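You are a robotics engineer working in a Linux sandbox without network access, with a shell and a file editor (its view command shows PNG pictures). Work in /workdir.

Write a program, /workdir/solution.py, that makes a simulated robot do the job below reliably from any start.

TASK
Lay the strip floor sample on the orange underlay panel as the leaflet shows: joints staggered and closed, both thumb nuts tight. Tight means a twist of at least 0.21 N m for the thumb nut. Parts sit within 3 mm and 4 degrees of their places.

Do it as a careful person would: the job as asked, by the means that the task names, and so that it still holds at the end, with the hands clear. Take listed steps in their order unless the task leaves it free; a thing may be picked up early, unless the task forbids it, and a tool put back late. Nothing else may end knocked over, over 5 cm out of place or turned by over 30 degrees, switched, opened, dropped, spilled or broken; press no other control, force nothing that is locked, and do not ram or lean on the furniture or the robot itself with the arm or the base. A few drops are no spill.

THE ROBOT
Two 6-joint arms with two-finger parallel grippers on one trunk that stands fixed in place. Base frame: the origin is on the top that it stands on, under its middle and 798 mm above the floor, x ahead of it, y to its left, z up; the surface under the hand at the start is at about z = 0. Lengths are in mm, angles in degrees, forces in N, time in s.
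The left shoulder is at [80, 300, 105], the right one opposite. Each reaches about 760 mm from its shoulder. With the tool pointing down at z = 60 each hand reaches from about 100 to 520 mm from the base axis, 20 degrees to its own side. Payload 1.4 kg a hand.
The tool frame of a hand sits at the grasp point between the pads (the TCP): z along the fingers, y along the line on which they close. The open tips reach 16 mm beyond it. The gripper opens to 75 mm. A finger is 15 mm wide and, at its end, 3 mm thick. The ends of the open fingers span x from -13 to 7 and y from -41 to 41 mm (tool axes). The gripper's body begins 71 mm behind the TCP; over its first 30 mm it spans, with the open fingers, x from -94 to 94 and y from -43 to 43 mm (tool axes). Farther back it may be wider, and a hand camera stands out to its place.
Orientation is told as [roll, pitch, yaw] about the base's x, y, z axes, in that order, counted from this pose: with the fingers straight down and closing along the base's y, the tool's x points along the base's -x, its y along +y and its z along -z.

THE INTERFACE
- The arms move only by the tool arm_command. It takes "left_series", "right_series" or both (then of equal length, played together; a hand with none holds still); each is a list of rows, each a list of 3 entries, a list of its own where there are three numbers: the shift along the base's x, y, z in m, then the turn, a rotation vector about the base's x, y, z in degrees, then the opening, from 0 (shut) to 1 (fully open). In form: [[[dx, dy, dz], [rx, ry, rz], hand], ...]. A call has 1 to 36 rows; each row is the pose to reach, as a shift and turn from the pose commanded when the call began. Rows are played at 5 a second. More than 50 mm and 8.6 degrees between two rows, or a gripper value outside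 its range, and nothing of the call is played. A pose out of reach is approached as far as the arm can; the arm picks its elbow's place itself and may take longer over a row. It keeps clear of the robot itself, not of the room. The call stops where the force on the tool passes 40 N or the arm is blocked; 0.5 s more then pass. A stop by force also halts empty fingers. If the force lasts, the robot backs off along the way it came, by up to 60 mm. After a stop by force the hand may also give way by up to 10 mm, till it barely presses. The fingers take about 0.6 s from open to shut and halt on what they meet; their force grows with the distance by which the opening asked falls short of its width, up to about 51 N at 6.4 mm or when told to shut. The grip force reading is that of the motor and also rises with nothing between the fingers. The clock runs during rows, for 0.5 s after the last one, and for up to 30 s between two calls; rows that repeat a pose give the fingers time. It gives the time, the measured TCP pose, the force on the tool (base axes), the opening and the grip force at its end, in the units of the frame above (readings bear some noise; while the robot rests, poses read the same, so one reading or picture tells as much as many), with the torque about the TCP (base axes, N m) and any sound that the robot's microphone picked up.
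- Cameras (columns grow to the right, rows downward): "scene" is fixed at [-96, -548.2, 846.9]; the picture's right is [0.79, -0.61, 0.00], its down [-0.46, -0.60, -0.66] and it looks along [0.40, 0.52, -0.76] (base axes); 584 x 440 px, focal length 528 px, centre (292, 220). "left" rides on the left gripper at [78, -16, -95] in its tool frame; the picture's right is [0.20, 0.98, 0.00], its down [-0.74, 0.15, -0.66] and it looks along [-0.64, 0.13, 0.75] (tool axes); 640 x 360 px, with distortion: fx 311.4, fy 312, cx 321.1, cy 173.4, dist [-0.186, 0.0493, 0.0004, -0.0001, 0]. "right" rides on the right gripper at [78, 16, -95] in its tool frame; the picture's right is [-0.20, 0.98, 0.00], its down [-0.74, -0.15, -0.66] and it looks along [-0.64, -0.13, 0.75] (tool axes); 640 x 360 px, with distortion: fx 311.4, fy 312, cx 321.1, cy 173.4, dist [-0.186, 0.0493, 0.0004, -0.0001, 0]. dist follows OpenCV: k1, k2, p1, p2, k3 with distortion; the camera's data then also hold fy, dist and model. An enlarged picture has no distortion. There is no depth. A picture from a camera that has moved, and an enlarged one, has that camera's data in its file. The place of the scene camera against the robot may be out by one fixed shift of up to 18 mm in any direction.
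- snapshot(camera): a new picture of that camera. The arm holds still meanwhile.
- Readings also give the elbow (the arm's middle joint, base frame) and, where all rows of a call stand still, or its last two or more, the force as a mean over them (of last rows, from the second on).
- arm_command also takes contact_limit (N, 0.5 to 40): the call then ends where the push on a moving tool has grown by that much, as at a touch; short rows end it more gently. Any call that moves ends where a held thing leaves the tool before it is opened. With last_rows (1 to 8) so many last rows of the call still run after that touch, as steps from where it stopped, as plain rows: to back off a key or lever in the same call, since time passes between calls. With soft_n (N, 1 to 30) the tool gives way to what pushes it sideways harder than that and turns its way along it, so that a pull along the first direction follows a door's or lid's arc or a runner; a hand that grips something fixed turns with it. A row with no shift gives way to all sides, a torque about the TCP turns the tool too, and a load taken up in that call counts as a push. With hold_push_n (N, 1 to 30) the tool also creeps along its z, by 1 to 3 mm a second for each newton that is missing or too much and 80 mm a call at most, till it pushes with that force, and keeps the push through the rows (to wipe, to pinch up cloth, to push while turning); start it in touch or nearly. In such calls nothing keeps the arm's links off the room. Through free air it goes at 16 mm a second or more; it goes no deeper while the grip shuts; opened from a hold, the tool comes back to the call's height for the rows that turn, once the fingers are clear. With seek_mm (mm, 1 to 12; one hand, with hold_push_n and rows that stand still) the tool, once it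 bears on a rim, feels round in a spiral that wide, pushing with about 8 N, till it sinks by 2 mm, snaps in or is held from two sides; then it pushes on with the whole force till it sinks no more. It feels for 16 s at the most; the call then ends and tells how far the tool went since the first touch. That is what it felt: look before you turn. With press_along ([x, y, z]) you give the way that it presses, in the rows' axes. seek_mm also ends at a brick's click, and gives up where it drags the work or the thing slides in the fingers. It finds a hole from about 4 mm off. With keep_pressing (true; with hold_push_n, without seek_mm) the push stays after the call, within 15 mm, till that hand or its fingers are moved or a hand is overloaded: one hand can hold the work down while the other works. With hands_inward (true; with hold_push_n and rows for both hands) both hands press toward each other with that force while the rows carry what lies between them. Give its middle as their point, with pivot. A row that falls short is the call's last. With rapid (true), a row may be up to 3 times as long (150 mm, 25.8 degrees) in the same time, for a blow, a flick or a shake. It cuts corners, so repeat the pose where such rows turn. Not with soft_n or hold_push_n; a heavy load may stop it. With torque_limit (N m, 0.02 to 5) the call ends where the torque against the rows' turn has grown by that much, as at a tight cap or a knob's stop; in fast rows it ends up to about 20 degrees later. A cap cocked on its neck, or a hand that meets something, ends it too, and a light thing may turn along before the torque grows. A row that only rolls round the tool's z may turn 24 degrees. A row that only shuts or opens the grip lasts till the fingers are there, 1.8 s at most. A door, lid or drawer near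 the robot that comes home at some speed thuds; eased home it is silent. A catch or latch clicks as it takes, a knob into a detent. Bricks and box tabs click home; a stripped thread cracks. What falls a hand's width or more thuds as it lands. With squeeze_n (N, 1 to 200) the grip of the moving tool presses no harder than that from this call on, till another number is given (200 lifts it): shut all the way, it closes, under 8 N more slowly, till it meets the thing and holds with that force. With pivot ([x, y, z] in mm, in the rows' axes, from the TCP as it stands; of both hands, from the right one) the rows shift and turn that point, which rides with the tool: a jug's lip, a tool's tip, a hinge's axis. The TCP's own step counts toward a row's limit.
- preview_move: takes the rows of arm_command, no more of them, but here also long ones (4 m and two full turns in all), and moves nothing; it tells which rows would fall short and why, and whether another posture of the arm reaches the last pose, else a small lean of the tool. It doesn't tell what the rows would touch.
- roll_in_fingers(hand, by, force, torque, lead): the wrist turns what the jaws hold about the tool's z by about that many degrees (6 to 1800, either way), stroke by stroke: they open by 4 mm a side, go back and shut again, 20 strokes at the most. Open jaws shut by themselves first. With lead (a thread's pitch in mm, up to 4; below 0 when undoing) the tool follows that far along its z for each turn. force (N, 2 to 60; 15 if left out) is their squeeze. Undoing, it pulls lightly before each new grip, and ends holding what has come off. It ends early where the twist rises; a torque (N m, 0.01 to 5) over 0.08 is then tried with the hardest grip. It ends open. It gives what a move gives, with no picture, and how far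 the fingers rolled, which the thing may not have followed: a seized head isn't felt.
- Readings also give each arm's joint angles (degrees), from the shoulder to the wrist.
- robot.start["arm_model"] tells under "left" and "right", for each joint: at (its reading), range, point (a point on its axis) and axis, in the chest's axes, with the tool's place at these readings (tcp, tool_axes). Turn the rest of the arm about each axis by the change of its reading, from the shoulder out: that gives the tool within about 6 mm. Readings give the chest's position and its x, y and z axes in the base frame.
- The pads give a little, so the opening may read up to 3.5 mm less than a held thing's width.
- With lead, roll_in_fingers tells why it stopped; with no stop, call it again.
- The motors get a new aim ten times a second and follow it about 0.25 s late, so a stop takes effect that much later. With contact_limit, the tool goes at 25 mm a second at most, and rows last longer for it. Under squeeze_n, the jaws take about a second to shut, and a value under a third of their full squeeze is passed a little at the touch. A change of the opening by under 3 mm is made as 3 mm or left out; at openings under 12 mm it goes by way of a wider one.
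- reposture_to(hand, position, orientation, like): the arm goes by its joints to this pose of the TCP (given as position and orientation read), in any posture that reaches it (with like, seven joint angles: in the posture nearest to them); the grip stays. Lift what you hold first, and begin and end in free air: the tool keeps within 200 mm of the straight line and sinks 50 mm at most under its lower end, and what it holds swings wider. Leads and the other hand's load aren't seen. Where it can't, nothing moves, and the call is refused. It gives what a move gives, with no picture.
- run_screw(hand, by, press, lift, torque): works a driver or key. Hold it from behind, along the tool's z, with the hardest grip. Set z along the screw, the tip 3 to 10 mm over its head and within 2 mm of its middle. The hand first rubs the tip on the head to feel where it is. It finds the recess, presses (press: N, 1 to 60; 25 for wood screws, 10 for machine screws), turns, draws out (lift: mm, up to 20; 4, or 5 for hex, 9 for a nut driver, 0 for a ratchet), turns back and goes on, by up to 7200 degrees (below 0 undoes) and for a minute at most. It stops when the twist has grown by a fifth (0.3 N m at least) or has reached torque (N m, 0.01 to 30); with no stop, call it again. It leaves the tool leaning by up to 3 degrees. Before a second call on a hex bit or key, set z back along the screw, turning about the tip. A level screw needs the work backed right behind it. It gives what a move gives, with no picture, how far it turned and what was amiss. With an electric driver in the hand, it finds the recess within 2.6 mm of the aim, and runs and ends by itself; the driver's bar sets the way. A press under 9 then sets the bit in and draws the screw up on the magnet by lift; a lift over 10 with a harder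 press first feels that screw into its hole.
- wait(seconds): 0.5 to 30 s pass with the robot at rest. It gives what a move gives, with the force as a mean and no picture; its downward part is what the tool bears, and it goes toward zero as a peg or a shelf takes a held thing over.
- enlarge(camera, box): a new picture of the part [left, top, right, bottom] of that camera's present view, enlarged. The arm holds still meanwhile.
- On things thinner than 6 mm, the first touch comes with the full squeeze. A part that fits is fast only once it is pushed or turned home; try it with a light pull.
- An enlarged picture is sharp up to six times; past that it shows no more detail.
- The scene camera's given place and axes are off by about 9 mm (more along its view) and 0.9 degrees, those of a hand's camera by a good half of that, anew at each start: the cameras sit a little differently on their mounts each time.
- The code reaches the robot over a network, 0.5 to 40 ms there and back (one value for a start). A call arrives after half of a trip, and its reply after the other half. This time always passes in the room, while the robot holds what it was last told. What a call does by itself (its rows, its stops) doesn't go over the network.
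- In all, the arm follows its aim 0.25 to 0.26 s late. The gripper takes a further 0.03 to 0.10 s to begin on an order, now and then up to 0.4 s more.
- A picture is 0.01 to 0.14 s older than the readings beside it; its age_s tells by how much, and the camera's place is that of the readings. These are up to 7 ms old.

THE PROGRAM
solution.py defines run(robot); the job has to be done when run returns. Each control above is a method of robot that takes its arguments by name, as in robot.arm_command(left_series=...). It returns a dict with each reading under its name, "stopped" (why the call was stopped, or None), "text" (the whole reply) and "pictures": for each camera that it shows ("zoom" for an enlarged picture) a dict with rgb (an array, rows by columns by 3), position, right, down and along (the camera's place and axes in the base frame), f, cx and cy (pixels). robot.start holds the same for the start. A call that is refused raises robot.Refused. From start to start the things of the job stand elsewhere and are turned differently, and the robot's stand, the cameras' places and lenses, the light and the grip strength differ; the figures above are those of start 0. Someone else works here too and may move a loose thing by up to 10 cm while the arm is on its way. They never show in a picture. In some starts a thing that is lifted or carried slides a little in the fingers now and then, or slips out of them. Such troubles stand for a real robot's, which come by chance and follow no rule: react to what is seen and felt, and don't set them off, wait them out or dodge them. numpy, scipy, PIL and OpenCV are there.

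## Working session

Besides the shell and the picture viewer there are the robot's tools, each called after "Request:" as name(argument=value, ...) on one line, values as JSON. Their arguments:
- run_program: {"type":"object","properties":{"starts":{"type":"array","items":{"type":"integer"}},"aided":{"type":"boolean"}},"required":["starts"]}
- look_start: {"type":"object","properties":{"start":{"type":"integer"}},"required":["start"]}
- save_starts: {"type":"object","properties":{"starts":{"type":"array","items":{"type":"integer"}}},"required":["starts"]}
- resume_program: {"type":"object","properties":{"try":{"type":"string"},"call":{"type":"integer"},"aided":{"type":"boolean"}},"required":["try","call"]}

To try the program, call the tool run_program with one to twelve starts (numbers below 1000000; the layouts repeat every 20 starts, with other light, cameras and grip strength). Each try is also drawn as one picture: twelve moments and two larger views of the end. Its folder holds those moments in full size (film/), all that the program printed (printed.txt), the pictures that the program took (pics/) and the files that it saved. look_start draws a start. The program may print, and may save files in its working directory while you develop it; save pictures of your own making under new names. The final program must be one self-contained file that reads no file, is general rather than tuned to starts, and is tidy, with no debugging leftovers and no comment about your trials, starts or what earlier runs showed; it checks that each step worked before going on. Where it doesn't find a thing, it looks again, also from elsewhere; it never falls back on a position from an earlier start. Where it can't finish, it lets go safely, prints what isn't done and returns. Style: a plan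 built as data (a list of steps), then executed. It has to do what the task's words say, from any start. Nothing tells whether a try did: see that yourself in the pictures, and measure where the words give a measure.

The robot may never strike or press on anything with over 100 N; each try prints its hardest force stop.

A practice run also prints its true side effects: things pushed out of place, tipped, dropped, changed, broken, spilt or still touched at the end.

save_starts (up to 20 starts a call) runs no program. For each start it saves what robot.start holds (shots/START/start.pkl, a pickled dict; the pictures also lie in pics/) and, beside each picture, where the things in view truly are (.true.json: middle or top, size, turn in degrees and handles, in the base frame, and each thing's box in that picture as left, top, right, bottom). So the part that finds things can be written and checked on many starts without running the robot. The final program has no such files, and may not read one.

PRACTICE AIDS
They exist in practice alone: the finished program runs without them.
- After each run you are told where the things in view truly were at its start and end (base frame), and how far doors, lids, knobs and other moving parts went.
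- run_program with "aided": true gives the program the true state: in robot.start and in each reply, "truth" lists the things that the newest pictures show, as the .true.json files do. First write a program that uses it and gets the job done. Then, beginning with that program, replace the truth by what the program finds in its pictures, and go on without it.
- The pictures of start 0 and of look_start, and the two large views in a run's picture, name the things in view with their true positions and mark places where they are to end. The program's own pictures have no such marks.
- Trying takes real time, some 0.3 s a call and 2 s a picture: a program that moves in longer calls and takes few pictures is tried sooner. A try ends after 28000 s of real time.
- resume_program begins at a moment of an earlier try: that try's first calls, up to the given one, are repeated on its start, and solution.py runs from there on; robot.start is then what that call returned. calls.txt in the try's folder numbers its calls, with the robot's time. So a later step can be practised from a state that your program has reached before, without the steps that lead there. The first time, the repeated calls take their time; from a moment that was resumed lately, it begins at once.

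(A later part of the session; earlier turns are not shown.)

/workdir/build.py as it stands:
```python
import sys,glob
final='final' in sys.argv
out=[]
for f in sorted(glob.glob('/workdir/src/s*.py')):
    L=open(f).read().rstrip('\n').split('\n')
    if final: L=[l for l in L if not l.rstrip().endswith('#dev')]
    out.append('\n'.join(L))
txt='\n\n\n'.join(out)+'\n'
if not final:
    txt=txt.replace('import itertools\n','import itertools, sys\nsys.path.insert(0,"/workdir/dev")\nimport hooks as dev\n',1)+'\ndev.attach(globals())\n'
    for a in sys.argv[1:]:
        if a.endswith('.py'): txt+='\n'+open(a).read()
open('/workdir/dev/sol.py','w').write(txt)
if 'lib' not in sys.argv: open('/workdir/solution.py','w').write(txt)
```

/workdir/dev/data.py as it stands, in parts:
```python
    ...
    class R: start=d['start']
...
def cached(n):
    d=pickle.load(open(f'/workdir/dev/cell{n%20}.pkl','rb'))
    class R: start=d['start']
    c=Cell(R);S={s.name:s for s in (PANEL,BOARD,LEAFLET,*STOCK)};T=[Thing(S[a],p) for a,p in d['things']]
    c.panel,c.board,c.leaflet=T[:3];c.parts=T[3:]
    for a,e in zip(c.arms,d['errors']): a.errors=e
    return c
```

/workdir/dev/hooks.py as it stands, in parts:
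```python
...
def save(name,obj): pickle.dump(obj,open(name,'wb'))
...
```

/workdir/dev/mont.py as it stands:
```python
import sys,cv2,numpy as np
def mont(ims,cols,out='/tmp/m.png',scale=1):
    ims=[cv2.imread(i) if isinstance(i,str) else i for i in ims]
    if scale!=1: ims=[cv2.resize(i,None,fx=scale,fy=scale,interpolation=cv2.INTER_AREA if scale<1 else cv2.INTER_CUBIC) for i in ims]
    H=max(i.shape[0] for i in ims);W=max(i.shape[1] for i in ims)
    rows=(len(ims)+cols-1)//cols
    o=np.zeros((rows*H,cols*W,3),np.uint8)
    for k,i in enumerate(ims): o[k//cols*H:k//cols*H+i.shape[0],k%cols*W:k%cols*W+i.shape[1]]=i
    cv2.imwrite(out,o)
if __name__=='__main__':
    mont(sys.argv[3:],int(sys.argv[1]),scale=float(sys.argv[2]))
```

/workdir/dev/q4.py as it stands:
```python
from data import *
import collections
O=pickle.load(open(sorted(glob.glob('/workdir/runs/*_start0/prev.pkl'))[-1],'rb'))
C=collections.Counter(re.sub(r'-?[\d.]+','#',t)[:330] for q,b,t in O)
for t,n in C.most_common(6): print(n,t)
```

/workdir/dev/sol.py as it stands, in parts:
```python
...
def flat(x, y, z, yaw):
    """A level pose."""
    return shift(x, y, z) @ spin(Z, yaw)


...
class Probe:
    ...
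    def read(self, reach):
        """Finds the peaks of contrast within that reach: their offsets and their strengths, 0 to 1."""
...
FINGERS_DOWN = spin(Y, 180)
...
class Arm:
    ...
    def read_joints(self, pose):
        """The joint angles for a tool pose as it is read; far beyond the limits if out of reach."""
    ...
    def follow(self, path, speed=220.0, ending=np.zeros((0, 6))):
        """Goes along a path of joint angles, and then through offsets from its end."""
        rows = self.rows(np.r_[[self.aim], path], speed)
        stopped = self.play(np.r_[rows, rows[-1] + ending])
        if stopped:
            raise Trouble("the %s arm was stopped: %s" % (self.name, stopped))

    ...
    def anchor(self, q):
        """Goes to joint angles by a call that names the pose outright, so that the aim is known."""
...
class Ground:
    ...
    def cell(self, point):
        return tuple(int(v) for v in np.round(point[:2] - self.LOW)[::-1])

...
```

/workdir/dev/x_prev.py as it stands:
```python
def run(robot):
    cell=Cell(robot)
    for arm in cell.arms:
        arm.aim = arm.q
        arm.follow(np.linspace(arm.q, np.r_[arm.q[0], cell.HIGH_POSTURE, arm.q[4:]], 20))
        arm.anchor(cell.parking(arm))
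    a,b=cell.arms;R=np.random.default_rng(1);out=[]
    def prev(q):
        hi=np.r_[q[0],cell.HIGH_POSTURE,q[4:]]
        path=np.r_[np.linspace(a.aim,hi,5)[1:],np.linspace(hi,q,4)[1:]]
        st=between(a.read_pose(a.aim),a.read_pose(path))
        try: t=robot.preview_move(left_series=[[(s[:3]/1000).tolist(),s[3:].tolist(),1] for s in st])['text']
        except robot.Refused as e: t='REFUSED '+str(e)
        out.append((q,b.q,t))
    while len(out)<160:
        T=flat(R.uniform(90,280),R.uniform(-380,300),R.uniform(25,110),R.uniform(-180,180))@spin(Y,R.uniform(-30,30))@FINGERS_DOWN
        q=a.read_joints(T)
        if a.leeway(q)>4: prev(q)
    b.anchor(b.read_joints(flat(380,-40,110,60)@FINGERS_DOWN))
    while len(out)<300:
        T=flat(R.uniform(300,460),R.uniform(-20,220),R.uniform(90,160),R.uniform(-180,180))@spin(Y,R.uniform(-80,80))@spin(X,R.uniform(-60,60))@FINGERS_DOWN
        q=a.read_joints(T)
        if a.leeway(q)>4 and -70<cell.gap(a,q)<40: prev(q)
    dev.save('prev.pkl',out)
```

```bash
cd /workdir && python3 - <<'E'
s=open('dev/x_prev.py').read()
s=s.replace("    b.anchor(b.read_joints(flat(380,-40,110,60)@FINGERS_DOWN))\n","    dev.save('prev.pkl',out);q=b.read_joints(flat(340,-60,110,90)@FINGERS_DOWN);print(q)\n    b.follow(np.linspace(b.aim,np.r_[q[0],cell.HIGH_POSTURE,q[4:]],30));b.follow(np.linspace(b.aim,q,30));print(b.q)\n")
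s=s.replace("R.uniform(300,460),R.uniform(-20,220)","R.uniform(260,440),R.uniform(-40,200)")
open('dev/x_prev.py','w').write(s)
E
python3 build.py dev/x_prev.py; cd dev; python3 -c "
from data import *
c=cached(0);b=c.arms[1];print(b.read_joints(flat(380,-40,110,60)@FINGERS_DOWN),b.read_joints(flat(340,-60,110,90)@FINGERS_DOWN))"
```

```text
[ 41.08  45.69  44.11  90.21   0.   -18.92] [ 45.41  28.74  71.87  79.38   0.   -44.59]
```

Request:
run_program(starts=[0])

```text
start 0: the program ran to its end; ended at 20 s after 306 calls; force stops 0; side effects: none; picture: runs/017_start0/film.png
truly, at the start (base frame, mm): underlay panel middle [327.0, 56.0, 36.0], turned -89.0 degrees; long floor strip middle [186.0, 276.0, 18.0], turned -70.0 degrees; short floor strip middle [143.0, -49.0, 18.0], turned -64.0 degrees; short floor strip middle [293.0, -339.0, 16.0], turned -92.0 degrees; long floor strip middle [288.0, 291.0, 18.0], turned -90.0 degrees; long floor strip middle [370.0, 293.0, 18.0], turned -89.0 degrees; short floor strip middle [208.0, -180.0, 18.0], turned -100.0 degrees; short floor strip middle [408.0, -213.0, 18.0], turned -151.0 degrees; long floor strip middle [480.0, 312.0, 18.0], turned 0.0 degrees; skirting board middle [306.0, 404.0, 34.0], turned 1.0 degrees; threshold bar middle [494.0, -332.0, 15.0], turned 178.0 degrees; thumb nut middle [518.0, 395.0, 12.0], turned -25.0 degrees; thumb nut middle [517.0, -205.0, 16.0], turned -82.0 degrees; blue work board middle [328.0, 56.0, 5.0], turned -89.0 degrees; strip floor leaflet middle [676.0, 124.0, 133.0], turned -87.0 degrees; spirit level middle [630.0, -515.0, 26.0], turned 0.0 degrees
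truly, at the end (base frame, mm): underlay panel middle [327.0, 56.0, 36.0], turned -89.0 degrees; long floor strip middle [186.0, 276.0, 18.0], turned -70.0 degrees; short floor strip middle [143.0, -49.0, 18.0], turned -64.0 degrees; short floor strip middle [293.0, -339.0, 16.0], turned -92.0 degrees; long floor strip middle [288.0, 291.0, 18.0], turned -90.0 degrees; long floor strip middle [370.0, 293.0, 18.0], turned -89.0 degrees; short floor strip middle [208.0, -180.0, 18.0], turned -100.0 degrees; short floor strip middle [408.0, -213.0, 18.0], turned -151.0 degrees; long floor strip middle [480.0, 312.0, 18.0], turned 0.0 degrees; skirting board middle [306.0, 404.0, 34.0], turned 1.0 degrees; threshold bar middle [494.0, -332.0, 15.0], turned 178.0 degrees; thumb nut middle [518.0, 395.0, 12.0], turned -25.0 degrees; thumb nut middle [517.0, -205.0, 16.0], turned -82.0 degrees; blue work board middle [328.0, 56.0, 5.0], turned -89.0 degrees; strip floor leaflet middle [676.0, 124.0, 133.0], turned -87.0 degrees
[ 45.41  28.74  71.87  79.38   0.   -44.59]
[ 45.21  27.85  72.65  79.28   0.07 -44.79]
```

```bash
cd /workdir/dev && python3 q4.py
```

```text
132 every row is in reach
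33 left hand would fall short: row #, #, # (row #: the arm would meet the other arm; short by # mm and # degrees; another posture of the arm reaches the last pose)
26 left hand would fall short: row # (row #: joint # at its end (# is at the shoulder); short by # mm and # degrees; another posture of the arm reaches the last pose)
26 left hand would fall short: row #, #, # (row #: the arm would meet the other arm; short by # mm and # degrees; no clear posture reaches the last pose from here; it does with the tool turned by [#, #, #] degrees about the base axes)
18 left hand would fall short: row #, #, #, # (row #: the arm would meet the other arm; short by # mm and # degrees; another posture of the arm reaches the last pose)
13 left hand would fall short: row #, #, #, # (row #: the arm would meet the other arm; short by # mm and # degrees; no clear posture reaches the last pose from here; it does with the tool turned by [#, #, #] degrees about the base axes)
```

```bash
cd /workdir && ls src dev && wc -l src/*.py && cat build.py && cat src/s1*.py
```

```text
dev:
__pycache__
c1.py
c2.py
c3.py
c4.py
cache.py
calib.py
cell0.pkl
cell1.pkl
cell10.pkl
cell11.pkl
cell12.pkl
cell13.pkl
cell14.pkl
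cell15.pkl
cell2.pkl
cell3.pkl
cell4.pkl
cell5.pkl
cell6.pkl
cell7.pkl
cell8.pkl
cell9.pkl
d1.py
d2.py
d3.py
d4.py
data.py
det.sh
dry.py
f1.py
f2.py
fake.py
hooks.py
k1.py
k2.py
lg
lib.py
m1.py
models.py
mont.py
p1.py
q1.py
q2.py
q3.py
q4.py
rc.py
recal.py
rect.py
sol.py
t1.py
t2.py
t3.py
t4.py
t5.py
t6.py
t7.py
t8.py
vis.py
x_fine.py
x_prev.py
x_strips.py
x_survey.py

src:
s1_geom.py
s2_shapes.py
s3_vision.py
s4_arm.py
s5_cell.py
s6_find.py
s7_grips.py
s8_skills.py
s9_job.py
   121 src/s1_geom.py
   159 src/s2_shapes.py
   316 src/s3_vision.py
   239 src/s4_arm.py
   422 src/s5_cell.py
   244 src/s6_find.py
   191 src/s7_grips.py
   217 src/s8_skills.py
   236 src/s9_job.py
  2145 total
import sys,glob
final='final' in sys.argv
out=[]
for f in sorted(glob.glob('/workdir/src/s*.py')):
    L=open(f).read().rstrip('\n').split('\n')
    if final: L=[l for l in L if not l.rstrip().endswith('#dev')]
    out.append('\n'.join(L))
txt='\n\n\n'.join(out)+'\n'
if not final:
    txt=txt.replace('import itertools\n','import itertools, sys\nsys.path.insert(0,"/workdir/dev")\nimport hooks as dev\n',1)+'\ndev.attach(globals())\n'
    for a in sys.argv[1:]:
        if a.endswith('.py'): txt+='\n'+open(a).read()
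open('/workdir/dev/sol.py','w').write(txt)
if 'lib' not in sys.argv: open('/workdir/solution.py','w').write(txt)
"""Lays the strip floor sample: eight strips, the skirting, the threshold bar and two thumb nuts.

The hand cameras find the panel, which then serves as the target that calibrates both arms.
Every part is found by fitting its edges to pictures, is measured again in the hand, and is
looked at once more where it ends. Lengths are in mm and angles in degrees; a pose is a 4 x 4
matrix, and most functions take whole arrays of poses.
"""
import collections
import itertools

import cv2
import numpy as np
from scipy.optimize import linprog
from scipy.spatial.transform import Rotation


class Trouble(Exception):
    """A step did not work; it may be tried again."""


# ---------------------------------------------------------------- poses

RAD = np.pi / 180
X, Y, Z = 0, 1, 2


def spin(axis, angle):
    """The turn about one coordinate axis."""
    angle = np.asarray(angle, float) * RAD
    i, j = (axis + 1) % 3, (axis + 2) % 3
    pose = np.zeros(angle.shape + (4, 4))
    pose[..., axis, axis] = pose[..., 3, 3] = 1
    pose[..., i, i] = pose[..., j, j] = np.cos(angle)
    pose[..., j, i] = np.sin(angle)
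    pose[..., i, j] = -pose[..., j, i]
    return pose


def shift(x=0, y=0, z=0):
    place = np.stack(np.broadcast_arrays(x, y, z), -1)
    pose = np.tile(np.eye(4), place.shape[:-1] + (1, 1))
    pose[..., :3, 3] = place
    return pose


def twist(step):
    """The pose for a shift and a rotation vector, six numbers in all."""
    step = np.array(step, float)
    pose = shift(step[..., 0], step[..., 1], step[..., 2])
    turn = Rotation.from_rotvec(step[..., 3:].reshape(-1, 3) * RAD).as_matrix()
    pose[..., :3, :3] = turn.reshape(step.shape[:-1] + (3, 3))
    return pose


def untwist(pose):
    turn = Rotation.from_matrix(pose[..., :3, :3].reshape(-1, 3, 3)).as_rotvec() / RAD
    return np.concatenate([pose[..., :3, 3], turn.reshape(pose.shape[:-2] + (3,))], -1)


def inv(pose):
    back = np.zeros_like(pose)
    back[..., :3, :3] = np.swapaxes(pose[..., :3, :3], -1, -2)
    back[..., :3, 3:] = -back[..., :3, :3] @ pose[..., :3, 3:]
    back[..., 3, 3] = 1
    return back


def apply(pose, points):
    """A point or a list of points, carried by each pose."""
    points = np.asarray(points, float)
    origin = pose[..., :3, 3] if points.ndim == 1 else pose[..., None, :3, 3]
    return points @ np.swapaxes(pose[..., :3, :3], -1, -2) + origin


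def flat(x, y, z, yaw):
    """A level pose."""
    return shift(x, y, z) @ spin(Z, yaw)


def yaw_of(pose):
    return np.arctan2(pose[..., 1, 0], pose[..., 0, 0]) / RAD


def tilt_of(pose):
    return np.arccos(np.clip(pose[..., 2, 2], -1, 1)) / RAD


def levelled(pose, z):
    return flat(pose[0, 3], pose[1, 3], z, yaw_of(pose))


def norm(vectors):
    return np.linalg.norm(vectors, axis=-1)


def unit(vectors):
    return vectors / np.maximum(norm(vectors), 1e-9)[..., None]


def between(start, end):
    """The shift and the turn, both in the outer axes, that lead from one pose to another."""
    step = untwist(end @ inv(start))
    step[..., :3] = end[..., :3, 3] - start[..., :3, 3]
    return step


def stepped(pose, step):
    """The pose after a shift and a turn about its own origin, both in the outer axes."""
    step = np.asarray(step, float)
    after = twist(step) @ pose
    after[..., :3, 3] = pose[..., :3, 3] + step[..., :3]
    return after


def grid(*axes):
    """All combinations of the given values, one column for each list."""
    return np.stack(np.meshgrid(*axes, indexing="ij"), -1).reshape(-1, len(axes)).astype(float)


def spaced(low, high, gap):
    return np.linspace(low, high, int(np.ceil(abs(high - low) / gap)) + 1)
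```

```bash
cd /workdir && cat src/s2*.py
```

```text
# ---------------------------------------------------------------- the things of the job
# The panel's frame lies under its middle, with y toward its wall. A part's frame lies under its
# middle too, with the same axes as the panel once the part is laid.

BOARD_TOP = 9.0
UNDERLAY, RAIL_TOP, WALL_TOP, STUD_TOP, DOWEL_TOP = 22.2, 30.5, 40.6, 50.0, 54.0
RAIL_X, WALL_Y = 121.0, 105.6
STUD_X, STUD_Y, DOWEL_X, DOWEL_Y = 90.0, -100.7, 80.0, 114.4
STRIP_HEIGHT, ROW_PITCH, NUT_HEIGHT = 18.0, 45.0, 14.0


class Shape:
    """A rigid model: points on edges for fitting, faces that hide, and boxes to keep clear of."""

    def __init__(self, name, gap):
        self.name, self.gap = name, gap
        self.edges, self.faces, self.boxes = [], [], []

    def edge(self, start, end, normal, other_normal, outline_only=False):
        self.edges.append((start, end, normal, other_normal, outline_only))

    def prism(self, profile, low, high, axis=X, round_=False, ends=(True, True), skip=()):
        """An anticlockwise profile drawn out along an axis; skip lists corners that don't show."""
        def place(point, along):
            return np.roll([along, point[0], point[1]], axis).astype(float)

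        profile = np.array(profile, float)
        sides = np.roll(profile, -1, 0) - profile
        normals = [place(unit(np.array([side[1], -side[0]])), 0) for side in sides]
        forward = place((0, 0), 1)
        for i, (corner, side) in enumerate(zip(profile, sides)):
            if i not in skip:
                self.edge(place(corner, low), place(corner, high), normals[i - 1], normals[i], round_)
            for shown, along, normal in zip(ends, (low, high), (-forward, forward)):
                if shown:
                    self.edge(place(corner, along), place(corner + side, along), normals[i], normal)
            self.faces.append((place(corner, low), place(side, 0), forward * (high - low)))
        return self

    def rod(self, x, y, radius, low, high, sides=12, **options):
        angles = (np.arange(sides) + 0.5) * 2 * np.pi / sides
        profile = np.c_[x + radius * np.cos(angles), y + radius * np.sin(angles)]
        return self.prism(profile, low, high, Z, True, **options)

    def ring(self, x, y, radius, z, sides=12):
        """The rim of a hole or of a pin's end."""
        angles = np.arange(sides + 1) * 2 * np.pi / sides
        points = np.c_[x + radius * np.cos(angles), y + radius * np.sin(angles), np.full(sides + 1, z)]
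        for start, end in zip(points, points[1:]):
            self.edge(start, end, (0, 0, 1), (0, 0, 1))
        return self

    def box(self, xs, ys, zs):
        self.boxes.append(grid(xs, ys, zs))
        return self

    def done(self):
        start, end, first, second, outline_only = (np.array(column) for column in zip(*self.edges))
        counts = np.maximum(1, np.round(norm(end - start) / self.gap)).astype(int)
        edge = np.repeat(np.arange(len(counts)), counts)
        share = np.concatenate([(np.arange(count) + 0.5) / count for count in counts])
        self.points = start[edge] + (end - start)[edge] * share[:, None]
        self.steps = ((end - start) / counts[:, None])[edge]
        self.normals = np.stack([first[edge], second[edge]]).astype(float)
        self.outline_only = outline_only[edge]
        self.faces = np.array(self.faces)
        corners = np.concatenate(self.boxes)
        self.low, self.high = corners.min(0), corners.max(0)
        self.corners = grid(*zip(self.low, self.high))
        self.centre = (self.low + self.high) / 2
        self.radius = norm(self.high - self.centre)
        return self


def panel_shape():
    shape = Shape("panel", 7)
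    x, y = 131.0, 127.5
    shape.prism([(-y, 0), (y, 0), (y, UNDERLAY), (-y, UNDERLAY)], -x, x)
    shape.edges = [edge for edge in shape.edges if min(edge[0][Z], edge[1][Z]) < 1]
    shape.edge((-RAIL_X, -y, UNDERLAY), (RAIL_X, -y, UNDERLAY), (0, 0, 1), (0, -1, 0))
    shape.edge((-RAIL_X, -y, 18), (RAIL_X, -y, 18), (0, -1, 0), (0, -1, 0))
    shape.prism([(WALL_Y, UNDERLAY), (y, UNDERLAY), (y, WALL_TOP), (WALL_Y, WALL_TOP)], -x, x, skip=[1])
    shape.edges = [edge for edge in shape.edges
                   if not (edge[0][Z] == edge[1][Z] == UNDERLAY and edge[0][X] == edge[1][X])]
    shape.box((-x, x), (-y, y), (0, UNDERLAY)).box((-x, x), (WALL_Y, y), (0, WALL_TOP))
    for side in (-1, 1):
        a, b = sorted((side * (RAIL_X + 0.3), side * x))
        shape.prism([(UNDERLAY, a), (RAIL_TOP, a), (RAIL_TOP, b), (UNDERLAY, b)], -y, WALL_Y, Y,
                    ends=(True, False), skip=[3 if side > 0 else 0])
        shape.box((a, b), (-y, y), (0, RAIL_TOP))
        for px, py, radius, foot, top in ((side * STUD_X, STUD_Y, 4, STUD_TOP - 11, STUD_TOP),
                                          (side * DOWEL_X, DOWEL_Y, 3, WALL_TOP, DOWEL_TOP)):
            shape.rod(px, py, radius, foot, top - 1.4, ends=(False, False)).ring(px, py, radius - 1.2, top, 8)
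            shape.box((px - radius, px + radius), (py - radius, py + radius), (0, top))
    return shape.done()


def strip_shape(name, length):
    x = length / 2
    profile = [(-20, 0), (25, 0), (25, 5.8), (19, 5.8), (19, 12.2), (25, 12.2), (25, 18), (-20, 18),
               (-20, 11.6), (-25, 11.3), (-25, 6.7), (-20, 6.4)]
    shape = Shape(name, 6).prism(profile, -x, x)
    return shape.box((-x, x), (-20, 25), (0, 18)).box((-x, x), (-25, -20), (6.4, 11.6)).done()


def skirting_shape():
    profile = [(-11, 0), (11, 0), (11, 50), (3, 50), (-1, 44), (-8, 41), (-11, 36.2)]
    return Shape("skirting", 7).prism(profile, -120, 120).box((-120, 120), (-11, 11), (0, 50)).done()


def threshold_shape():
    profile = [(-24.5, 0), (19, 0), (19, 12.8), (24.5, 12.8), (24.5, 18), (-14.2, 18), (-24.5, 10.2)]
    shape = Shape("threshold bar", 7).prism(profile, -120, 120)
    shape.ring(-STUD_X, 0, 4.75, 18).ring(STUD_X, 0, 4.75, 18)
    return shape.box((-120, 120), (-24.5, 24.5), (0, 18)).done()


def nut_shape():
    shape = Shape("thumb nut", 4).rod(0, 0, 14.8, 5, NUT_HEIGHT, 24).rod(0, 0, 8, 0, 5, 16, ends=(True, False))
    return shape.ring(0, 0, 4.25, NUT_HEIGHT).box((-15, 15), (-15, 15), (0, NUT_HEIGHT)).done()


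def board_shape():
    profile = [(-190, 0), (190, 0), (190, BOARD_TOP), (-190, BOARD_TOP)]
    shape = Shape("board", 14).prism(profile, -380, 380, skip=[0, 1])
    return shape.box((-380, 380), (-190, 190), (0, BOARD_TOP)).done()


def leaflet_shape():
    """The leaflet in its own plane: the frame lies on its lower edge, with y up along its face."""
    shape = Shape("leaflet", 12).prism([(0, -1), (288, -1), (288, 0), (0, 0)], -210, 210, skip=[0, 1])
    return shape.box((-210, 210), (0, 288), (-1, 0)).done()


PANEL, BOARD, LEAFLET = panel_shape(), board_shape(), leaflet_shape()
LONG, SHORT = strip_shape("long strip", 145), strip_shape("short strip", 95)
SKIRTING, THRESHOLD, NUT = skirting_shape(), threshold_shape(), nut_shape()
LEAFLET_SLOPE = 67.0


class Thing:
    """A shape at a pose, with how well the pictures bore that pose out."""

    def __init__(self, shape, pose, score=0.0):
        self.shape, self.pose, self.score = shape, pose, score

    @property
    def centre(self):
        return apply(self.pose, self.shape.centre)

    @property
    def corners(self):
        return apply(self.pose, self.shape.corners)

    @property
    def faces(self):
        faces = self.shape.faces @ self.pose[:3, :3].T
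        faces[:, 0] += self.pose[:3, 3]
        return faces
```

```bash
cd /workdir && cat src/s4*.py
```

```text
# ---------------------------------------------------------------- arms

FULL_OPENING = 75.0
LOWEST_JOINTS = np.array([-148, -88, 22, -88, -88, -118.0])
HIGHEST_JOINTS = np.array([148, 118, 150, 88, 88, 118.0])
FINGERS_DOWN = spin(Y, 180)
# Link masses (kg) and their places, from the upper arm outward.
MASSES = [(1.5, (0, 0, 132)), (1.0, (120, 0, 55)), (0.45, (60, 0, 0)), (0.4, (20, 0, 0)), (0.8, (70, 0, -15))]
# What the readings leave out, as usual values and standard deviations: the joints' offsets, the
# camera's mount, the arm's foot, and the give of the joints in degrees per N m.
USUAL_ERRORS = np.array([0] * 12 + [0, 0, 0, 0, -1, 0] + [0, 0, 0, 0.25, 0.45, 0])
ERROR_SPREAD = np.array([2, 1.2, 1.2, 3, 2.5, 3] + [3.5, 3.5, 5.5, 0.35, 0.35, 0.35] + [4, 4, 4, 0.4, 0.5, 0.3]
                        + [0.01, 0.07, 0.1, 0.15, 0.15, 0.2])
# A dying shake of the joints, which leaves each in the middle of its friction's dead band.
SHAKE = np.outer((-1.0) ** np.arange(9) * np.linspace(1, 0, 9), (0.3, 0.5, -0.7, 0.6, 0.4, 0.4))
# A finger's sections: z, the x of its back edge, and its thickness.
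FINGER = np.array([(-71, -60, 14), (-56, -60, 27), (-22, -38, 12), (-2, -24, 5), (9, -13, 3.6), (16, -5, 3)])
FINGER_FRONT = 7.0


def finger_points(low, high, gap):
    """Points on the faces of the finger on the +y side, with its pad at y = 0."""
    rows = []
    for z in spaced(low, high, gap):
        back, thickness = (np.interp(z, FINGER[:, 0], FINGER[:, column]) for column in (1, 2))
        rows.append(grid(spaced(back, FINGER_FRONT, gap), (0, thickness), [z]))
    return np.concatenate(rows)


def both_fingers(points, opening):
    points = points + (0, opening / 2, 0)
    return np.r_[points, points * (1, -1, 1)]


FINGER_ENDS, FINGER_ROOTS = finger_points(-22, 16, 3.8), finger_points(-71, -28, 11)
GRIPPER_BODY = np.r_[grid(spaced(-94, 94, 13), spaced(-43, 43, 13), [-71]),
                     grid(spaced(-94, 100, 25), (-58, 58), (-101, -125)),
                     grid((-94, 100), spaced(-58, 58, 25), (-101, -125))]
BALL = unit(grid((-1, 0, 1), (-1, 0, 1), (-1, 0, 1))) * 50


class Arm:
    """One arm: its geometry, the errors of its readings, and the calls that move it."""

    def __init__(self, robot, name):
        self.robot, self.name = robot, name
        self.side = 1 if name == "left" else -1
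        self.foot = shift(60, 300 * self.side, 0)
        self.mount = shift(78, -16 * self.side, -95) @ spin(Z, 90 - 11.7 * self.side) @ spin(X, -41.03)
        self.errors, self.calibrated = USUAL_ERRORS, False
        self.drift = np.eye(4)
        self.load, self.grip_width = None, 0.0
        self.opening = FULL_OPENING
        self.take_note(robot.start)
        self.aim = None

    def links(self, q):
        """The frames of the six joints and of the tool, as the readings count them."""
        offsets = [self.foot @ shift(z=105), shift(20), shift(z=264) @ spin(Y, -90), shift(245, 0, 60), shift(74),
                   np.eye(4)]
        frames = [np.eye(4)]
        for offset, axis, angle in zip(offsets, (Z, Y, Y, Y, Z, X), np.moveaxis(q, -1, 0)):
            frames.append(frames[-1] @ offset @ spin(axis, angle))
        return frames[1:] + [frames[-1] @ shift(166.3, 0, -44) @ spin(Y, 90)]

    def read_pose(self, q):
        return self.links(q)[-1]

    def read_joints(self, pose):
        """The joint angles for a tool pose as it is read; far beyond the limits if out of reach."""
        wrist = apply(pose, (-44, 0, -166.3)) - apply(self.foot, (0, 0, 105))
        azimuth = np.arctan2(wrist[..., Y], wrist[..., X])
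        hand = spin(Z, -azimuth / RAD) @ pose @ spin(Y, -90)
        pitch = np.arctan2(-hand[..., 2, 0], hand[..., 0, 0])
        out = np.hypot(wrist[..., X], wrist[..., Y]) - 20 - 74 * np.cos(pitch)
        up = wrist[..., Z] + 74 * np.sin(pitch)
        upper, fore, span = 264, np.hypot(245, 60), np.hypot(out, up)
        cosine = (upper ** 2 + span ** 2 - fore ** 2) / (2 * upper * span)
        shoulder = np.arctan2(out, up) - np.arccos(np.clip(cosine, -1, 1))
        forearm = np.arctan2(60, 245) - np.arctan2(up - upper * np.cos(shoulder), out - upper * np.sin(shoulder))
        q = np.stack([azimuth, shoulder, forearm - shoulder + np.pi / 2, pitch - forearm,
                      np.arcsin(np.clip(hand[..., 1, 0], -1, 1)), np.arctan2(-hand[..., 1, 2], hand[..., 1, 1])], -1)
        return np.where(np.abs(cosine)[..., None] > 1, 999, q / RAD)

    def weights(self, q):
        """The torques of gravity on the joints, in N m."""
        frames = self.links(q)
        moments = [mass * apply(frame, place) for frame, (mass, place) in zip(frames[1:], MASSES)]
        torques = [np.zeros(np.shape(q)[:-1])]
        for j, axis in enumerate((Y, Y, Y, Z, X)):
            frame = frames[j + 1]
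            lever = sum(moments[j:]) - sum(mass for mass, _ in MASSES[j:]) * frame[..., :3, 3]
            torques.append((lever[..., X] * frame[..., Y, axis] - lever[..., Y] * frame[..., X, axis]) * 9.81e-3)
        return np.stack(torques, -1)

    def tool(self, q, errors=None):
        """Where the tool truly is at these readings; drift is what the last close look added."""
        errors = self.errors if errors is None else errors
        true_joints = q + errors[..., :6] + errors[..., 18:] * self.weights(q)
        return self.drift @ self.foot @ twist(errors[..., 12:18]) @ inv(self.foot) @ self.read_pose(true_joints)

    def camera_in_tool(self, errors=None):
        return self.mount @ twist((self.errors if errors is None else errors)[..., 6:12])

    def camera(self, q, errors=None):
        return self.tool(q, errors) @ self.camera_in_tool(errors)

    def joints(self, pose):
        """The readings at which the tool truly has this pose."""
        foot = self.drift @ self.foot @ twist(self.errors[12:18]) @ inv(self.foot)
        q = self.read_joints(inv(foot) @ pose) - self.errors[:6]
        return q - self.errors[18:] * self.weights(q)

    def leeway(self, q):
        """The least distance of a joint from its limit."""
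        true = q + self.errors[:6]
        return np.minimum(np.minimum(q, true + 2) - LOWEST_JOINTS, HIGHEST_JOINTS - np.maximum(q, true - 2)).min(-1)

    def raised(self, q, height):
        """Joint angles that lift the tool by that much, leaning it as little as its reach allows."""
        pose, lean = self.tool(q), np.array([0, 3, 6, 10, 15, 20, 27, 35, -5, -10, -20])
        axis = (np.sin(q[0] * RAD), -np.cos(q[0] * RAD), 0)
        options = self.joints(stepped(pose, np.c_[np.tile((0, 0, height), (len(lean), 1)), lean[:, None] * axis]))
        usable = self.leeway(options) > min(3, self.leeway(q) - 0.5)
        return options[usable.argmax()] if usable.any() else q

    def bones(self, q):
        """The middles of balls that together hold the arm and its hand."""
        frames = self.links(q + self.errors[:6])
        spots = [(1, [(0, 0, 60), (0, 0, 160)]), (2, [(0, 0, 0), (80, 0, 50), (160, 0, 60)]), (3, [(0, 0, 0)]),
                 (4, [(0, 0, 0)]), (6, [(-44, 0, -110), (10, 0, -105), (60, 0, -105), (-15, 0, -35)])]
        return np.concatenate([apply(frames[link], places) for link, places in spots], -2)

    def hand_hulls(self):
        """The convex pieces of the fingers and of their slide, in the tool's frame."""
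        pieces = [finger_points(low, high, 100) for low, high in zip(FINGER[:-1, 0], FINGER[1:, 0])]
        hulls = [half for piece in pieces for half in np.split(both_fingers(piece, self.width), 2)]
        return hulls + [grid((-70, -5), (y, y + 22), (-56, -101)) for y in np.arange(-66, 66, 22)]

    def load_hulls(self):
        if not self.load:
            return []
        low, high = self.load.shape.low, self.load.shape.high
        cuts = spaced(low[X], high[X], 20)
        return [apply(self.load.pose, grid(xs, *zip(low[1:], high[1:]))) for xs in zip(cuts, cuts[1:])]

    def blinds(self, with_load=True):
        """The pieces of the hand and of its load that its own camera sees, in that camera's frame."""
        return [apply(inv(self.camera_in_tool()), hull) for hull in self.hand_hulls() + with_load * self.load_hulls()]

    def hulls(self, q):
        """Convex pieces that hold the whole arm."""
        return [apply(self.tool(q), hull) for hull in self.hand_hulls()] + list(self.bones(q)[:-1, None] + BALL)

    # -- calls

    def take_note(self, reply):
        roll, pitch, yaw = reply[self.name + "_orientation"]
        pose = shift(*reply[self.name + "_position"]) @ spin(Z, yaw) @ spin(Y, pitch) @ spin(X, roll) @ FINGERS_DOWN
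        self.q = self.read_joints(pose)
        self.width = reply[self.name + "_width"]
        self.reply = reply

    @property
    def pose(self):
        return self.tool(self.q)

    def play(self, joints, openings=None, **options):
        """Sends the arm through rows of joint angles, and tells what stopped it, if anything."""
        openings = np.broadcast_to(self.opening if openings is None else openings, len(joints))
        for first in range(0, len(joints), 36):
            batch = joints[first:first + 36]
            steps = between(self.read_pose(self.aim), self.read_pose(batch))
            rows = [[(step[:3] / 1000).tolist(), step[3:].tolist(), float(opening / FULL_OPENING)]
                    for step, opening in zip(steps, openings[first:])]
            self.take_note(self.robot.arm_command(**{self.name + "_series": rows}, **options))
            self.aim = self.q if self.reply["stopped"] else batch[-1]
            dev.motion(self, batch, options)  #dev
            if self.load and self.width < self.grip_width - 6:
                name, self.load = self.load.shape.name, None
                raise Trouble("the %s slipped out of the fingers" % name)
            if self.reply["stopped"]:
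                return self.reply["stopped"]
        return None

    def rows(self, path, speed, turn_rate=40.0):
        """Rows that go along finely spaced joint angles at a speed in mm/s."""
        poses = self.read_pose(path)
        steps = between(poses[:-1], poses[1:])
        rows = np.r_[0, np.cumsum(np.maximum(norm(steps[:, :3]) / speed, norm(steps[:, 3:]) / turn_rate)) * 5]
        marks = np.linspace(0, rows[-1], int(rows[-1]) + 2)[1:]
        return np.stack([np.interp(marks, rows, column) for column in path.T], -1)

    def follow(self, path, speed=220.0, ending=np.zeros((0, 6))):
        """Goes along a path of joint angles, and then through offsets from its end."""
        rows = self.rows(np.r_[[self.aim], path], speed)
        stopped = self.play(np.r_[rows, rows[-1] + ending])
        if stopped:
            raise Trouble("the %s arm was stopped: %s" % (self.name, stopped))

    def line(self, start, goal):
        """The joint angles on the straight way between two true poses."""
        step = between(start, goal)
        shares = np.linspace(0, 1, int(max(norm(step[:3]) / 3, norm(step[3:]) / 2)) + 2)
        path = self.joints(stepped(start, shares[:, None] * step))
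        if self.leeway(path).min() < min(-1, self.leeway(self.q) - 1):
            raise Trouble("the way is out of the %s arm's reach" % self.name)
        return path

    def glide(self, goal, speed=70.0, shake=0.0):
        """Takes the tool straight to a true pose, and returns by how much it misses it."""
        self.follow(self.line(self.pose, goal)[1:], speed, SHAKE * shake if shake else SHAKE[-1:])
        dev.say('   glide', self.name, between(self.pose, goal), self.reply[self.name + '_wrist_force'])  #dev
        return between(self.pose, goal)

    def settle(self, goal, tolerance=0.5, speed=70.0):
        """Glides to a true pose and makes up for sag and friction; returns by how much it misses it."""
        miss = self.glide(goal, speed, 1)
        for _ in range(2):
            if tolerance < norm(miss[:3]) < 4:
                self.follow([self.aim + self.joints(goal) - self.q], speed, SHAKE * 0.9)
                miss = between(self.pose, goal)
                dev.say('   settle', self.name, miss)  #dev
        return miss

    def lift(self, height):
        self.follow(np.linspace(self.q, self.raised(self.q, height), 12)[1:], 90)

    def jaws(self, opening, **options):
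        self.opening = min(opening, FULL_OPENING)
        self.play(np.tile(self.aim, (2, 1)), **options)

    def anchor(self, q):
        """Goes to joint angles by a call that names the pose outright, so that the aim is known."""
        pose = self.read_pose(q)
        angles = Rotation.from_matrix((pose @ inv(FINGERS_DOWN))[:3, :3]).as_euler("xyz", degrees=True)
        self.take_note(self.robot.reposture_to(hand=self.name, position=pose[:3, 3].tolist(),
                                               orientation=angles.tolist()))
        self.aim = q
```

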